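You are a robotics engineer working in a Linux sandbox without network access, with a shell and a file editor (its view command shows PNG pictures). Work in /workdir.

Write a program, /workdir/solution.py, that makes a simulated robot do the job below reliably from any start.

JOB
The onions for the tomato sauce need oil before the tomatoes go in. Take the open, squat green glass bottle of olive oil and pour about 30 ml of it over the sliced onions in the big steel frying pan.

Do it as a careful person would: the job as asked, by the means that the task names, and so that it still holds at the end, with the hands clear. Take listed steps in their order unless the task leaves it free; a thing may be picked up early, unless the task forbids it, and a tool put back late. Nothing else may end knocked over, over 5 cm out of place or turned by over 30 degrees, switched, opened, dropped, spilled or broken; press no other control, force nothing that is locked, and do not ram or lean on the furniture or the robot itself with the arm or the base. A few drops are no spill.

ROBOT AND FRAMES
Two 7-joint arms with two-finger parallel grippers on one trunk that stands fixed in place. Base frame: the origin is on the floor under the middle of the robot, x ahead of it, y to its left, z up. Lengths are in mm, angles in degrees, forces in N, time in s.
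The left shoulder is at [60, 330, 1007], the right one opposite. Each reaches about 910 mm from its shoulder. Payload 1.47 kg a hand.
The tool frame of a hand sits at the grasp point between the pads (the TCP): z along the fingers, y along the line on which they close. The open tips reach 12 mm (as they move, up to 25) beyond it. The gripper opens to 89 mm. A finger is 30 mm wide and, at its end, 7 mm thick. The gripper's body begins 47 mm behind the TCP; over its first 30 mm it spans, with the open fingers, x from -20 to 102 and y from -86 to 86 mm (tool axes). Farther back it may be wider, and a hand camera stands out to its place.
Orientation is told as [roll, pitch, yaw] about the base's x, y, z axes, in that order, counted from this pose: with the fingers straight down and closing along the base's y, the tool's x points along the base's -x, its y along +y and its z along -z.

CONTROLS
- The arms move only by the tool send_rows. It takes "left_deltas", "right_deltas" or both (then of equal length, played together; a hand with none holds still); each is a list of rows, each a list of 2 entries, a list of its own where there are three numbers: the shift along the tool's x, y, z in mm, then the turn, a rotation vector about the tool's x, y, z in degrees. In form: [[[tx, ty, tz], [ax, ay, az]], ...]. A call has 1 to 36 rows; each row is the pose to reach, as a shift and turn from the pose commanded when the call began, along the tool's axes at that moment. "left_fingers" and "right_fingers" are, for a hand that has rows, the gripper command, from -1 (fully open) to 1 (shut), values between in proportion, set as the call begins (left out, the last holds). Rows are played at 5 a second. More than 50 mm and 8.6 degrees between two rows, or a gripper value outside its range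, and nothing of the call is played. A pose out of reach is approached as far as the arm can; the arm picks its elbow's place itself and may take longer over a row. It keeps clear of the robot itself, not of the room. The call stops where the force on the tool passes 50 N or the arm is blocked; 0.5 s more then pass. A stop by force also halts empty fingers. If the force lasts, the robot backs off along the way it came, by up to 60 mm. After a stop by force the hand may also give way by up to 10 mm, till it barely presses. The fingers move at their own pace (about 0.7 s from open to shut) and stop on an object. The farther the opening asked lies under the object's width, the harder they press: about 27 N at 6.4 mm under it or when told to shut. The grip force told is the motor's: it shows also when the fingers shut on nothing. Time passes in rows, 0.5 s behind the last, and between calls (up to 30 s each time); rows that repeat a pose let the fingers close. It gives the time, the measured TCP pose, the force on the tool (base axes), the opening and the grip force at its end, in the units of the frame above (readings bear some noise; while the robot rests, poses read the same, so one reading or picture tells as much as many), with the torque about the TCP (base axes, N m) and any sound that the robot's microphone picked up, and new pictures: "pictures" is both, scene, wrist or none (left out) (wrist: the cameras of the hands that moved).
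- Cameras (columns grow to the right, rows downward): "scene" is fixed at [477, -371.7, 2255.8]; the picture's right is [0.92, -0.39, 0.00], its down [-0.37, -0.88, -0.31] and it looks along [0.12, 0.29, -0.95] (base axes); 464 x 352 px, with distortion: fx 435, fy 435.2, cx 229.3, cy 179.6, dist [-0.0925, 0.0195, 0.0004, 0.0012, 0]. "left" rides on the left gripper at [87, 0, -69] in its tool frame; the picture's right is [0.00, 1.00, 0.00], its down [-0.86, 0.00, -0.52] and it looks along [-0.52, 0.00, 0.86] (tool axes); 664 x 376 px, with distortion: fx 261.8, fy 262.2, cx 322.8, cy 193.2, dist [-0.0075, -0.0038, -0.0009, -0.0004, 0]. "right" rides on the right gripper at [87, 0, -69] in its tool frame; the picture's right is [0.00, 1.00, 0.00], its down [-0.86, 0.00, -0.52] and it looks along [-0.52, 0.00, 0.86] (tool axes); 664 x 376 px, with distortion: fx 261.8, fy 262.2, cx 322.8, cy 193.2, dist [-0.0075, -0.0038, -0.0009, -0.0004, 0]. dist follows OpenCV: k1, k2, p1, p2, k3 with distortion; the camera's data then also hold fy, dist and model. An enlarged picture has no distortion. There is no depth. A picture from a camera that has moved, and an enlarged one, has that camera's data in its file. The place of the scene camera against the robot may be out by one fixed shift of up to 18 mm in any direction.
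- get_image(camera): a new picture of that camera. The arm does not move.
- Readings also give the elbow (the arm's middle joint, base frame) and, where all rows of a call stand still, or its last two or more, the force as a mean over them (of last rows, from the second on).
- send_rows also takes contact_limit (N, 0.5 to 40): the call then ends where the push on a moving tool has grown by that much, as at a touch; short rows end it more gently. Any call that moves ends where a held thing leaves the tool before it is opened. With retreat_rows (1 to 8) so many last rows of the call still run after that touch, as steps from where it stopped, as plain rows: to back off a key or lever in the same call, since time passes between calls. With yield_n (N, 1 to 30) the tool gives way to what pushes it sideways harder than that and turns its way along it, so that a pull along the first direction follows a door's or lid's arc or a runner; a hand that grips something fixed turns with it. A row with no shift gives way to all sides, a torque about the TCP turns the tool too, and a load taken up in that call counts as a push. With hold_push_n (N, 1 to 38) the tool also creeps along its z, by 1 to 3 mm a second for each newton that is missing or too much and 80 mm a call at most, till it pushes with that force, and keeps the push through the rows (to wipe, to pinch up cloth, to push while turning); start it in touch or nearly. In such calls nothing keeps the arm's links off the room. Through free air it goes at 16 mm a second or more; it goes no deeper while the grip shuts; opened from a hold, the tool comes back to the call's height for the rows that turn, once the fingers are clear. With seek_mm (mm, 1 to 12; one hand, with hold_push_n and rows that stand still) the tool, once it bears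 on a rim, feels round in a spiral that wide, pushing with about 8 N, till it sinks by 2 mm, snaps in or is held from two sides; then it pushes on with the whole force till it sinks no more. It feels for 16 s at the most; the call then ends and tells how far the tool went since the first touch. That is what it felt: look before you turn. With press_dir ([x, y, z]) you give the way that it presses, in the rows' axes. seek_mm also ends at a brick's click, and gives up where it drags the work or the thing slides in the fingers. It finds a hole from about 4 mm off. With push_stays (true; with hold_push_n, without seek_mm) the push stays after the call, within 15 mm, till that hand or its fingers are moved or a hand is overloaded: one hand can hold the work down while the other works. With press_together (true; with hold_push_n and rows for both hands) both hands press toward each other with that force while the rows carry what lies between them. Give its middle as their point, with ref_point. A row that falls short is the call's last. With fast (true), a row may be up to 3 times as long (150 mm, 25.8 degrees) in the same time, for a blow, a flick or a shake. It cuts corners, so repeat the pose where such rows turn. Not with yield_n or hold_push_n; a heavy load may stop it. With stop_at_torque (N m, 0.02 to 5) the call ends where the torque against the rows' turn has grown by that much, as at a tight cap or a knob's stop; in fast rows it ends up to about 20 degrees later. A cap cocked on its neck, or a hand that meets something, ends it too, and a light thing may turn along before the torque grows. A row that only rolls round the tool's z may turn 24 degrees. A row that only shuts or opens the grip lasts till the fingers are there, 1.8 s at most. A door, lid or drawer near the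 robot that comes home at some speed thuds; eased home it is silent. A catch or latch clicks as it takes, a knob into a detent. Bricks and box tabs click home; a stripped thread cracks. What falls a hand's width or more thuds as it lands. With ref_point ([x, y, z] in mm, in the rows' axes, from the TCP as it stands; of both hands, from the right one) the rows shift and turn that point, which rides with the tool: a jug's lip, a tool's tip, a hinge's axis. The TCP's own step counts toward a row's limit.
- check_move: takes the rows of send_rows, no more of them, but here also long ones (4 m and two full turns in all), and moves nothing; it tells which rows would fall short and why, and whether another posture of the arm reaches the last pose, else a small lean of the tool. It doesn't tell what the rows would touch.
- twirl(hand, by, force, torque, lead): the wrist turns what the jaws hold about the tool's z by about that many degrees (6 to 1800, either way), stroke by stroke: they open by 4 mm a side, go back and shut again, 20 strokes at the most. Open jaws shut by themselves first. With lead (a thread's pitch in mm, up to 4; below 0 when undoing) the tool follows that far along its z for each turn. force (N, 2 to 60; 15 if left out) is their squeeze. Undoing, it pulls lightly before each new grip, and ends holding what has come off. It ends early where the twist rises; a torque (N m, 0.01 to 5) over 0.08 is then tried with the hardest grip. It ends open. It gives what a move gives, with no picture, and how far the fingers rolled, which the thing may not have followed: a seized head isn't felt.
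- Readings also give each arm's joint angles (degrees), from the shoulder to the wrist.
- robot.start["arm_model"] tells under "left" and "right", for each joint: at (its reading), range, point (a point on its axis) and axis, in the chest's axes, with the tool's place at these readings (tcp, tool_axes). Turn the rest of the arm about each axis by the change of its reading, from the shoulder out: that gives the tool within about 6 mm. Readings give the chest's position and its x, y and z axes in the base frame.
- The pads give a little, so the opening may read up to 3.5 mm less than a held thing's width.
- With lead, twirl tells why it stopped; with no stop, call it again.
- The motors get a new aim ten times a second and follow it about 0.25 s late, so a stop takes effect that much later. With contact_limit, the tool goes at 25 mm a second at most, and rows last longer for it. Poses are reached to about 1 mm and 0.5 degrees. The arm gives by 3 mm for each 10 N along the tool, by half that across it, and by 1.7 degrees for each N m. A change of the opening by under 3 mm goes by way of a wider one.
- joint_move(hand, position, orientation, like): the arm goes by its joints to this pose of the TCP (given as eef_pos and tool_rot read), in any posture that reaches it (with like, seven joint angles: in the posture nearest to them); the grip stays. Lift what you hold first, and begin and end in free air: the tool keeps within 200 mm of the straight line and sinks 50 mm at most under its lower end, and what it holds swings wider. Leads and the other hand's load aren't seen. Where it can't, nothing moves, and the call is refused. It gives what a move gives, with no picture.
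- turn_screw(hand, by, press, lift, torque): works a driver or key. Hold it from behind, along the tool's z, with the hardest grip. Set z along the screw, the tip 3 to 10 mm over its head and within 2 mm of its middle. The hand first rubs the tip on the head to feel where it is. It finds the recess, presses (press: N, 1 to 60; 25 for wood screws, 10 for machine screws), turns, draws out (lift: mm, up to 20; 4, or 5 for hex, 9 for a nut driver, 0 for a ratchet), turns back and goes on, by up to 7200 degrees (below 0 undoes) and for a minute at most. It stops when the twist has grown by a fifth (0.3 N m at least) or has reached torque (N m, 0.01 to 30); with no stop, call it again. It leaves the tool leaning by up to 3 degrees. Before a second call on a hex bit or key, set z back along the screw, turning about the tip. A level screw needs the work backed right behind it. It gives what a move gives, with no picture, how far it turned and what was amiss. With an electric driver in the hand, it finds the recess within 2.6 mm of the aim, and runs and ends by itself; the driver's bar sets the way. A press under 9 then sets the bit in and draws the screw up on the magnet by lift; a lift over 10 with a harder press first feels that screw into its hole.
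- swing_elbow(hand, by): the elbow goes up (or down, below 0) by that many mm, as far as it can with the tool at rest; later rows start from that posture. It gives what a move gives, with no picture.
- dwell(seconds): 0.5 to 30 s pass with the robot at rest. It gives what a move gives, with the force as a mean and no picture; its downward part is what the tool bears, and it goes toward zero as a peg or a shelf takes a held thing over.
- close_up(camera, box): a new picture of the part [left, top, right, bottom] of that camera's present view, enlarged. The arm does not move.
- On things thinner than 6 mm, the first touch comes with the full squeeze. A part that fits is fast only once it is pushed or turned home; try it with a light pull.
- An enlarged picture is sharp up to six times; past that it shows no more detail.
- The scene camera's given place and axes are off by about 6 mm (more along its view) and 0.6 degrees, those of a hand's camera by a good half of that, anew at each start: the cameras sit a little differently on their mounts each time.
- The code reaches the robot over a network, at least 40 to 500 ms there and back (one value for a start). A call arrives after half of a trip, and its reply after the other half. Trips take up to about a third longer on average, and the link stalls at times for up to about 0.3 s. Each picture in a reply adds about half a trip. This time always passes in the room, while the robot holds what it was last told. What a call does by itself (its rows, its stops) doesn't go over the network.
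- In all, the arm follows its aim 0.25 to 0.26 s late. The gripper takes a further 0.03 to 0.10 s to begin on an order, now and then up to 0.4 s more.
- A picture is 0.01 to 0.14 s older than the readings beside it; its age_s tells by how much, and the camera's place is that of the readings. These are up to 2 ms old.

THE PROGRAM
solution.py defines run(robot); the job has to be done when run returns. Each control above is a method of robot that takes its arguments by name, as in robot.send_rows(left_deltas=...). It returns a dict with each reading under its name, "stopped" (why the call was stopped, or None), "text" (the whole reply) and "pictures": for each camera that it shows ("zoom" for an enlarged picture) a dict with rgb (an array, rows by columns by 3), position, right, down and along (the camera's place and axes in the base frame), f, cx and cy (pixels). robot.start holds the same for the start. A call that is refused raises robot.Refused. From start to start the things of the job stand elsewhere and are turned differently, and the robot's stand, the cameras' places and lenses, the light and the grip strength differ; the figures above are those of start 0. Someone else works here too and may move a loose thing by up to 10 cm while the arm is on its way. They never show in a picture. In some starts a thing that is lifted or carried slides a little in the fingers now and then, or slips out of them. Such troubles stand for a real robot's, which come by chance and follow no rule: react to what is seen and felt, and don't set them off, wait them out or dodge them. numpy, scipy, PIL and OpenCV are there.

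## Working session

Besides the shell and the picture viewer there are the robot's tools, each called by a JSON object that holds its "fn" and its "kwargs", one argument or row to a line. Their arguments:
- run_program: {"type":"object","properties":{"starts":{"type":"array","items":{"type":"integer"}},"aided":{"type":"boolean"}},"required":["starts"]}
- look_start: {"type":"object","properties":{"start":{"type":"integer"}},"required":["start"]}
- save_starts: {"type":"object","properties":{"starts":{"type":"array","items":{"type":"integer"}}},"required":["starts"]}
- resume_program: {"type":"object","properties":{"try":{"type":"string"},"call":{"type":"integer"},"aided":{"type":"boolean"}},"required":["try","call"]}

Start 0 reads:
time: 0.0
left_eef_pos: [299.1, 114.6, 1312.7]
left_tool_rot: [0.0, 0.0, 0.0]
left_contact_force: [-0.4, -0.5, -0.2]
left_torque: [0.02, 0.02, 0.03]
left_width: 88.9
left_grasp_force: 0.0
left_joint angles: [36.8, -9.3, 4.0, 65.5, 0.8, 123.8, -138.8]
left_elbow: [60.6, 325.2, 1303.9]
right_eef_pos: [247.7, -556.0, 1316.1]
right_tool_rot: [0.0, 0.0, 0.0]
right_contact_force: [-0.3, 0.0, -0.6]
right_torque: [-0.01, 0.01, -0.01]
right_width: 88.8
right_grasp_force: 0.0
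right_joint angles: [-38.0, -14.1, -8.4, 69.1, -2.5, 124.8, 132.5]
right_elbow: [40.7, -322.1, 1303.8]
chest position: [0.1, 0.0, 1007.0]
chest axes: [[1.0, 0.0, 0.0], [0.0, 1.0, 0.0], [0.0, 0.0, 1.0]]
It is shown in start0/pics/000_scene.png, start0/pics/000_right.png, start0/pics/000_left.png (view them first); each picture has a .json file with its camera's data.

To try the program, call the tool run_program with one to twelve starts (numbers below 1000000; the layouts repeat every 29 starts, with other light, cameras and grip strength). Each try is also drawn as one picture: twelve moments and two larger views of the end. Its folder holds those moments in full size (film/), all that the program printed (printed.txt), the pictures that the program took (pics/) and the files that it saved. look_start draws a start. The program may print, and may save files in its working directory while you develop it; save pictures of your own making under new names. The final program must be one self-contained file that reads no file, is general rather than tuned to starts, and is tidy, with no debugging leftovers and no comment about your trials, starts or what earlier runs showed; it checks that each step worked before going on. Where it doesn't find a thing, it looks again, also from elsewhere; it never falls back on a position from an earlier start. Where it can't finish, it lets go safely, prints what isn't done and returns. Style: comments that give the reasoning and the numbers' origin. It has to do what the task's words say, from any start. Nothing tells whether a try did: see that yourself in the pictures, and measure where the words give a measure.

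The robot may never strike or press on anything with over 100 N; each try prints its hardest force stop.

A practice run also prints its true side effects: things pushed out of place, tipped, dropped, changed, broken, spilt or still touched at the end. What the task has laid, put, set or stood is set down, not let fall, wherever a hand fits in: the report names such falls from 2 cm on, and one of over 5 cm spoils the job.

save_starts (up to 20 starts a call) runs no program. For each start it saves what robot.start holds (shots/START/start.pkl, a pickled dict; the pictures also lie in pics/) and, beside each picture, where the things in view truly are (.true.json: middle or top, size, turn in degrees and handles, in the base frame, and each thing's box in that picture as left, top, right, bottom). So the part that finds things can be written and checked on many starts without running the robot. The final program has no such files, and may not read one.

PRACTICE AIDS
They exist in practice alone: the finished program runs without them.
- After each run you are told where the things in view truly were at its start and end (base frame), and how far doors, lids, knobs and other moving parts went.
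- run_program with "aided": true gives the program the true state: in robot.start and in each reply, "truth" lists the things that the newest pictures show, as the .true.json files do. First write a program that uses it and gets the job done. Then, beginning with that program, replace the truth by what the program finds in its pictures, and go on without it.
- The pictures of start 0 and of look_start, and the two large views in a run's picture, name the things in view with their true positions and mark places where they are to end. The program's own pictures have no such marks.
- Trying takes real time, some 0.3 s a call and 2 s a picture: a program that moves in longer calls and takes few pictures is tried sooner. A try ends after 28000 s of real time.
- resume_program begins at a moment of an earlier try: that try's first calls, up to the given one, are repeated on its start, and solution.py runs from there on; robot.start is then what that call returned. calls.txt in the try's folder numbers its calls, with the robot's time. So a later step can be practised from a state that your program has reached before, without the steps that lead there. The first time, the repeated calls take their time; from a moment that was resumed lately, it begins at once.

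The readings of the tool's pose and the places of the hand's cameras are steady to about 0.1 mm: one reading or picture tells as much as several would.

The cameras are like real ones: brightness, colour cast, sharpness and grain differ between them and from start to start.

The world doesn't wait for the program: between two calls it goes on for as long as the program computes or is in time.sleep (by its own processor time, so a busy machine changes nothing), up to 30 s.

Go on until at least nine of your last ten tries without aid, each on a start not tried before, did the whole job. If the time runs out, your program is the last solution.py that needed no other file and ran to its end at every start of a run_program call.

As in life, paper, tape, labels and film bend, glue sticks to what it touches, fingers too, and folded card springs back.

```bash
cd /workdir; ls -laR . | head -50; cat start0/pics/*.json; nproc; python3 -c "import cv2,scipy,numpy;print(cv2.__version__,scipy.__version__,numpy.__version__)"; pip list 2>/dev/null
```

```text
.:
total 16
drwxr-xr-x  4 agent agent 4096 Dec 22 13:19 .
drwxr-xr-x 22 root  root  4096 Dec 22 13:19 ..
drwxr-xr-x  2 agent agent 4096 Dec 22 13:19 pics
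drwxr-xr-x  3 agent agent 4096 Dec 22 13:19 start0

./pics:
total 8
drwxr-xr-x 2 agent agent 4096 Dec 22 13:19 .
drwxr-xr-x 4 agent agent 4096 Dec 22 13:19 ..

./start0:
total 12
drwxr-xr-x 3 agent agent 4096 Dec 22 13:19 .
drwxr-xr-x 4 agent agent 4096 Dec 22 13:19 ..
drwxr-xr-x 2 agent agent 4096 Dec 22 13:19 pics

./start0/pics:
total 1044
drwxr-xr-x 2 agent agent   4096 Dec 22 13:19 .
drwxr-xr-x 3 agent agent   4096 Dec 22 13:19 ..
-rw-r--r-- 1 agent agent    273 Jan  1  1970 000_left.json
-rw-r--r-- 1 agent agent 360373 Jan  1  1970 000_left.png
-rw-r--r-- 1 agent agent    273 Jan  1  1970 000_right.json
-rw-r--r-- 1 agent agent 370081 Jan  1  1970 000_right.png
-rw-r--r-- 1 agent agent    274 Jan  1  1970 000_scene.json
-rw-r--r-- 1 agent agent 313278 Jan  1  1970 000_scene.png
{"position": [211.7, 114.1, 1383.1], "right": [0.0013, 1.0, 0.0017], "down": [0.8558, -0.002, 0.5173], "along": [0.5173, 0.0008, -0.8558], "f": 261.8, "cx": 322.8, "cy": 193.2, "fy": 262.2, "dist": [-0.0075, -0.0038, -0.0009, -0.0004, 0], "model": "radial", "age_s": 0.029}{"position": [160.5, -556.4, 1385.6], "right": [0.0012, 1.0, 0.0018], "down": [0.8558, -0.002, 0.5173], "along": [0.5173, 0.001, -0.8558], "f": 261.8, "cx": 322.8, "cy": 193.2, "fy": 262.2, "dist": [-0.0075, -0.0038, -0.0009, -0.0004, 0], "model": "radial", "age_s": 0.047}{"position": [477.0, -371.7, 2255.8], "right": [0.9225, -0.386, 0.0], "down": [-0.3669, -0.8768, -0.3107], "along": [0.1199, 0.2866, -0.9505], "f": 435.0, "cx": 229.3, "cy": 179.6, "fy": 435.2, "dist": [-0.0925, 0.0195, 0.0004, 0.0012, 0], "model": "radial", "age_s": 0.036}2
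4.12.0 1.16.1 2.3.5
```

View /workdir/start0/pics/000_scene.png

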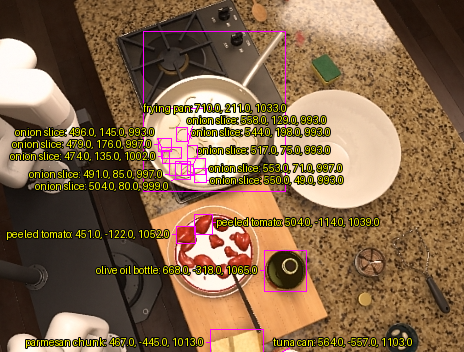

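View /workdir/start0/pics/000_right.png

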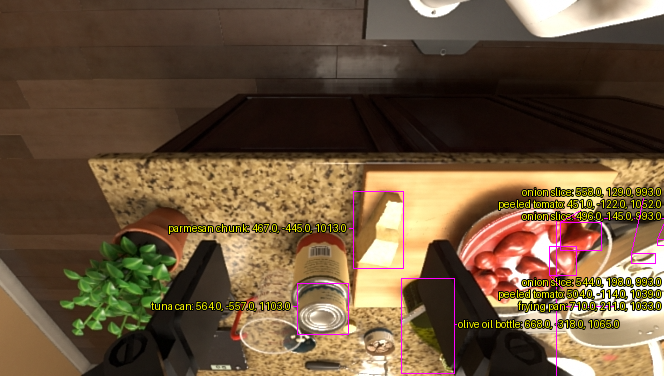

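View /workdir/start0/pics/000_left.png

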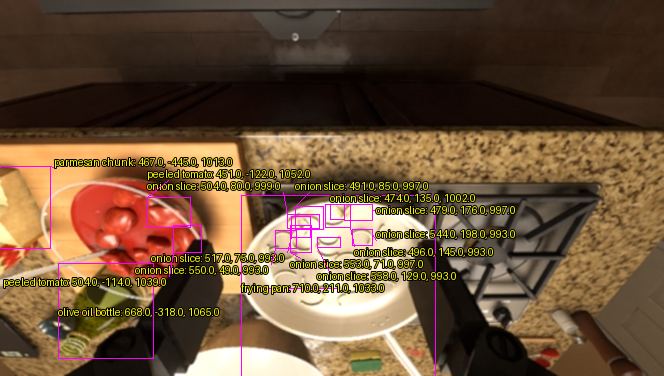

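{"fn": "save_starts", "kwargs": {
  "starts": [0,1,2,3,4,5,6,7,8,9,10,11,12,13,14,15,16,17,18,19]
}}

```text
shots/0: start.pkl, pics/000_scene.true.json, pics/000_right.true.json, pics/000_left.true.json
shots/1: start.pkl, pics/000_scene.true.json, pics/000_right.true.json, pics/000_left.true.json
shots/2: start.pkl, pics/000_scene.true.json, pics/000_right.true.json, pics/000_left.true.json
shots/3: start.pkl, pics/000_scene.true.json, pics/000_right.true.json, pics/000_left.true.json
shots/4: start.pkl, pics/000_scene.true.json, pics/000_right.true.json, pics/000_left.true.json
shots/5: start.pkl, pics/000_scene.true.json, pics/000_right.true.json, pics/000_left.true.json
shots/6: start.pkl, pics/000_scene.true.json, pics/000_right.true.json, pics/000_left.true.json
shots/7: start.pkl, pics/000_scene.true.json, pics/000_right.true.json, pics/000_left.true.json
shots/8: start.pkl, pics/000_scene.true.json, pics/000_right.true.json, pics/000_left.true.json
shots/9: start.pkl, pics/000_scene.true.json, pics/000_right.true.json, pics/000_left.true.json
shots/10: start.pkl, pics/000_scene.true.json, pics/000_right.true.json, pics/000_left.true.json
shots/11: start.pkl, pics/000_scene.true.json, pics/000_right.true.json, pics/000_left.true.json
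shots/12: start.pkl, pics/000_scene.true.json, pics/000_right.true.json, pics/000_left.true.json
shots/13: start.pkl, pics/000_scene.true.json, pics/000_right.true.json, pics/000_left.true.json
shots/14: start.pkl, pics/000_scene.true.json, pics/000_right.true.json, pics/000_left.true.json
shots/15: start.pkl, pics/000_scene.true.json, pics/000_right.true.json, pics/000_left.true.json
shots/16: start.pkl, pics/000_scene.true.json, pics/000_right.true.json, pics/000_left.true.json
shots/17: start.pkl, pics/000_scene.true.json, pics/000_right.true.json, pics/000_left.true.json
shots/18: start.pkl, pics/000_scene.true.json, pics/000_right.true.json, pics/000_left.true.json
shots/19: start.pkl, pics/000_scene.true.json, pics/000_right.true.json, pics/000_left.true.json
```

{"fn": "save_starts", "kwargs": {
  "starts": [20,21,22,23,24,25,26,27,28,29,30,31,32,33,34,35,36,37,38,39]
}}

```text
shots/20: start.pkl, pics/000_scene.true.json, pics/000_right.true.json, pics/000_left.true.json
shots/21: start.pkl, pics/000_scene.true.json, pics/000_right.true.json, pics/000_left.true.json
shots/22: start.pkl, pics/000_scene.true.json, pics/000_right.true.json, pics/000_left.true.json
shots/23: start.pkl, pics/000_scene.true.json, pics/000_right.true.json, pics/000_left.true.json
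shots/24: start.pkl, pics/000_scene.true.json, pics/000_right.true.json, pics/000_left.true.json
shots/25: start.pkl, pics/000_scene.true.json, pics/000_right.true.json, pics/000_left.true.json
shots/26: start.pkl, pics/000_scene.true.json, pics/000_right.true.json, pics/000_left.true.json
shots/27: start.pkl, pics/000_scene.true.json, pics/000_right.true.json, pics/000_left.true.json
shots/28: start.pkl, pics/000_scene.true.json, pics/000_right.true.json, pics/000_left.true.json
shots/29: start.pkl, pics/000_scene.true.json, pics/000_right.true.json, pics/000_left.true.json
shots/30: start.pkl, pics/000_scene.true.json, pics/000_right.true.json, pics/000_left.true.json
shots/31: start.pkl, pics/000_scene.true.json, pics/000_right.true.json, pics/000_left.true.json
shots/32: start.pkl, pics/000_scene.true.json, pics/000_right.true.json, pics/000_left.true.json
shots/33: start.pkl, pics/000_scene.true.json, pics/000_right.true.json, pics/000_left.true.json
shots/34: start.pkl, pics/000_scene.true.json, pics/000_right.true.json, pics/000_left.true.json
shots/35: start.pkl, pics/000_scene.true.json, pics/000_right.true.json, pics/000_left.true.json
shots/36: start.pkl, pics/000_scene.true.json, pics/000_right.true.json, pics/000_left.true.json
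shots/37: start.pkl, pics/000_scene.true.json, pics/000_right.true.json, pics/000_left.true.json
shots/38: start.pkl, pics/000_scene.true.json, pics/000_right.true.json, pics/000_left.true.json
shots/39: start.pkl, pics/000_scene.true.json, pics/000_right.true.json, pics/000_left.true.json
```

```bash
cd /workdir; ls -R shots/0; cat shots/0/pics/000_scene.true.json; python3 -c "
import pickle,numpy as np
d=pickle.load(open('shots/0/start.pkl','rb'))
for k,v in d.items():
    if k=='pictures':
        for c,p in v.items(): print(c,{a:(b if a!='rgb' else b.shape) for a,b in p.items()})
    else: print(k,repr(v))
"
```

```text
shots/0:
pics
start.pkl

shots/0/pics:
000_left.json
000_left.png
000_left.true.json
000_right.json
000_right.png
000_right.true.json
000_scene.json
000_scene.png
000_scene.true.json
{"time_s": 0.0, "things": [{"name": "olive oil bottle", "centre": [668.0, -318.0, 1065.0], "size": [110.0, 108.0, 170.0], "yaw": 175.0, "tilt": 0, "foot_top_z": [980.0, 1150.0], "box": [264, 250, 306, 291]}, {"name": "frying pan", "centre": [710.0, 211.0, 1033.0], "size": [602.0, 382.0, 96.0], "yaw": 32.0, "tilt": 0, "foot_top_z": [985.0, 1081.0], "handles": [[888.0, 323.0, 1065.0]], "box": [143, 31, 285, 191]}, {"name": "onion slice", "centre": [474.0, 135.0, 1002.0], "size": [24.0, 46.0, 7.0], "yaw": -130.0, "tilt": 90, "foot_top_z": [985.0, 1018.0], "box": [162, 150, 169, 163]}, {"name": "onion slice", "centre": [479.0, 176.0, 997.0], "size": [28.0, 55.0, 6.0], "yaw": -158.0, "tilt": 9, "foot_top_z": [990.0, 1005.0], "box": [158, 138, 171, 151]}, {"name": "onion slice", "centre": [491.0, 85.0, 997.0], "size": [31.0, 61.0, 6.0], "yaw": -128.0, "tilt": 12, "foot_top_z": [987.0, 1007.0], "box": [169, 163, 187, 175]}, {"name": "onion slice", "centre": [504.0, 80.0, 999.0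], "size": [39.0, 61.0, 7.0], "yaw": 179.0, "tilt": 24, "foot_top_z": [987.0, 1012.0], "box": [175, 161, 190, 179]}, {"name": "onion slice", "centre": [496.0, 145.0, 993.0], "size": [38.0, 61.0, 6.0], "yaw": 61.0, "tilt": 0, "foot_top_z": [990.0, 996.0], "box": [161, 147, 181, 158]}, {"name": "tuna can", "centre": [564.0, -557.0, 1103.0], "size": [85.0, 85.0, 40.0], "yaw": 152.0, "tilt": 0, "foot_top_z": [1083.0, 1123.0], "box": [273, 355, 305, 365]}, {"name": "peeled tomato", "centre": [451.0, -122.0, 1052.0], "corners": [[422.0, -133.0, 1068.0], [457.0, -148.0, 1058.0], [477.0, -107.0, 1040.0], [437.0, -103.0, 1063.0]], "top_z": 1079.0, "box": [176, 226, 195, 243]}, {"name": "onion slice", "centre": [517.0, 75.0, 993.0], "size": [28.0, 51.0, 5.0], "yaw": 134.0, "tilt": 0, "foot_top_z": [990.0, 995.0], "box": [181, 164, 193, 175]}, {"name": "parmesan chunk", "centre": [467.0, -445.0, 1013.0], "size": [137.0, 62.0, 67.0], "yaw": 166.0, "tilt": 0, "foot_top_z": [980.0, 1047.0], "box": [210, 329, 263, 354]}, {"name": "onion slice", "centre": [553.0, 71.0, 997.0], "size": [37.0, 63.0, 7.0], "yaw": -85.0, "tilt": 12, "foot_top_z": [989.0, 1005.0], "box": [187, 158, 205, 174]}, {"name": "onion slice", "centre": [544.0, 198.0, 993.0], "size": [23.0, 46.0, 6.0], "yaw": 137.0, "tilt": 0, "foot_top_z": [990.0, 996.0], "box": [176, 127, 187, 141]}, {"name": "onion slice", "centre": [550.0, 49.0, 993.0], "size": [25.0, 46.0, 6.0], "yaw": 128.0, "tilt": 0, "foot_top_z": [990.0, 996.0], "box": [194, 168, 206, 182]}, {"name": "peeled tomato", "centre": [504.0, -114.0, 1039.0], "corners": [[475.0, -110.0, 1024.0], [492.0, -139.0, 1040.0], [536.0, -105.0, 1048.0], [534.0, -94.0, 1053.0]], "top_z": 1063.0, "box": [194, 214, 212, 234]}, {"name": "onion slice", "centre": [558.0, 129.0, 993.0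], "size": [24.0, 47.0, 7.0], "yaw": 11.0, "tilt": 0, "foot_top_z": [990.0, 997.0], "box": [187, 145, 197, 158]}]}stopped None
text 'time: 0.0\nleft_eef_pos: [299.1, 114.6, 1312.7]\nleft_tool_rot: [0.0, 0.0, 0.0]\nleft_contact_force: [-0.4, -0.5, -0.2]\nleft_torque: [0.02, 0.02, 0.03]\nleft_width: 88.9\nleft_grasp_force: 0.0\nleft_joint angles: [36.8, -9.3, 4.0, 65.5, 0.8, 123.8, -138.8]\nleft_elbow: [60.6, 325.2, 1303.9]\nright_eef_pos: [247.7, -556.0, 1316.1]\nright_tool_rot: [0.0, 0.0, 0.0]\nright_contact_force: [-0.3, 0.0, -0.6]\nright_torque: [-0.01, 0.01, -0.01]\nright_width: 88.8\nright_grasp_force: 0.0\nright_joint angles: [-38.0, -14.1, -8.4, 69.1, -2.5, 124.8, 132.5]\nright_elbow: [40.7, -322.1, 1303.8]\nchest position: [0.1, 0.0, 1007.0]\nchest axes: [[1.0, 0.0, 0.0], [0.0, 1.0, 0.0], [0.0, 0.0, 1.0]]'
time 0.0
left_eef_pos [299.1, 114.6, 1312.7]
left_tool_rot [0.0, 0.0, 0.0]
left_contact_force [-0.4, -0.5, -0.2]
left_torque [0.02, 0.02, 0.03]
left_width 88.9
left_grasp_force 0.0
left_joint angles [36.8, -9.3, 4.0, 65.5, 0.8, 123.8, -138.8]
left_elbow [60.6, 325.2, 1303.9]
right_eef_pos [247.7, -556.0, 1316.1]
right_tool_rot [0.0, 0.0, 0.0]
right_contact_force [-0.3, 0.0, -0.6]
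right_torque [-0.01, 0.01, -0.01]
right_width 88.8
right_grasp_force 0.0
right_joint angles [-38.0, -14.1, -8.4, 69.1, -2.5, 124.8, 132.5]
right_elbow [40.7, -322.1, 1303.8]
chest position [0.1, 0.0, 1007.0]
chest axes [[1.0, 0.0, 0.0], [0.0, 1.0, 0.0], [0.0, 0.0, 1.0]]
scene {'position': array([ 477. , -371.7, 2255.8]), 'right': array([ 0.9225, -0.386 ,  0.    ]), 'down': array([-0.3669, -0.8768, -0.3107]), 'along': array([ 0.1199,  0.2866, -0.9505]), 'f': 435.0, 'cx': 229.3, 'cy': 179.6, 'fy': 435.2, 'dist': array([-0.0925,  0.0195,  0.0004,  0.0012,  0.    ]), 'model': 'radial', 'age_s': 0.036, 'rgb': (352, 464, 3)}
right {'position': array([ 160.5, -556.4, 1385.6]), 'right': array([0.0012, 1.    , 0.0018]), 'down': array([ 0.8558, -0.002 ,  0.5173]), 'along': array([ 0.5173,  0.001 , -0.8558]), 'f': 261.8, 'cx': 322.8, 'cy': 193.2, 'fy': 262.2, 'dist': array([-0.0075, -0.0038, -0.0009, -0.0004,  0.    ]), 'model': 'radial', 'age_s': 0.047, 'rgb': (376, 664, 3)}
left {'position': array([ 211.7,  114.1, 1383.1]), 'right': array([0.0013, 1.    , 0.0017]), 'down': array([ 0.8558, -0.002 ,  0.5173]), 'along': array([ 5.173e-01,  8.000e-04, -8.558e-01]), 'f': 261.8, 'cx': 322.8, 'cy': 193.2, 'fy': 262.2, 'dist': array([-0.0075, -0.0038, -0.0009, -0.0004,  0.    ]), 'model': 'radial', 'age_s': 0.029, 'rgb': (376, 664, 3)}
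arm_model {'left': {'at': [36.78, -9.35, 4.04, 65.53, 0.79, 123.79, -138.79], 'range': [[-175.0, 175.0], [-116.0, 118.0], [-175.0, 175.0], [-3.0, 181.0], [-175.0, 175.0], [-95.0, 178.0], [-175.0, 175.0]], 'point': [[60.0, 330.0, 0.0], [60.0, 330.0, 0.0], [21.9, 358.5, 289.1], [61.1, 324.6, 297.6], [242.0, 164.6, 552.5], [242.0, 164.6, 552.5], [299.2, 114.6, 455.5]], 'axis': [[0.0, 0.0, -1.0], [0.5988, 0.8009, 0.0], [0.1301, -0.0972, -0.9867], [0.6531, 0.7572, 0.0115], [-0.6251, 0.5476, -0.5562], [0.6589, 0.7522, 0.0], [0.0, 0.0, 1.0]], 'slides': [False, False, False, False, False, False, False], 'tcp': [299.2, 114.6, 305.7], 'tool_axes': [[-1.0, 0.0, 0.0], [0.0, 1.0, 0.0], [0.0, 0.0, -1.0]]}, 'right': {'at': [-37.97, -14.12, -8.35, 69.11, -2.47, 124.84, 132.51], 'range': [[-175.0, 175.0], [-116.0, 118.0], [-175.0, 175.0], [-3.0, 181.0], [-175.0, 175.0], [-95.0, 178.0], [-175.0, 175.0]], 'point': [[60.0, -330.0, 0.0], [60.0, -330.0, 0.0], [3.7, -286.0, 284.2], [38.7, -323.0, 296.8], [196.3, -499.9, 556.0], [196.3, -499.9, 556.0], [247.7, -555.9, 459.0]], 'axis': [[0.0, 0.0, 1.0], [0.6152, 0.7884, 0.0], [-0.1923, 0.15, 0.9698], [0.7197, 0.6933, 0.0354], [0.5547, -0.605, 0.5713], [0.7371, 0.6758, 0.0], [0.0, 0.0, -1.0]], 'slides': [False, False, False, False, False, False, False], 'tcp': [247.7, -555.9, 309.2], 'tool_axes': [[-1.0, 0.0, 0.0], [0.0, 1.0, 0.0], [0.0, 0.0, -1.0]]}}
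```

```bash
cd /workdir; mkdir -p dev; cat > dev/mont.py <<'E'
import cv2,sys,numpy as np
def mont(ims,cols,out,labels=None):
    h=max(i.shape[0] for i in ims); w=max(i.shape[1] for i in ims)
    rows=(len(ims)+cols-1)//cols
    M=np.zeros((rows*h,cols*w,3),np.uint8)
    for k,i in enumerate(ims):
        i=i.copy()
        if labels: cv2.putText(i,str(labels[k]),(4,18),0,.6,(0,255,255),2)
        M[k//cols*h:k//cols*h+i.shape[0],k%cols*w:k%cols*w+i.shape[1]]=i
    cv2.imwrite(out,M)
E
cd dev; python3 -c "
from mont import *
for j in range(3):
    s=list(range(j*12,j*12+12))
    mont([cv2.imread(f'../shots/{i}/pics/000_scene.png') for i in s],4,f'm{j}.png',s)
"
```

```text
(no output)
```

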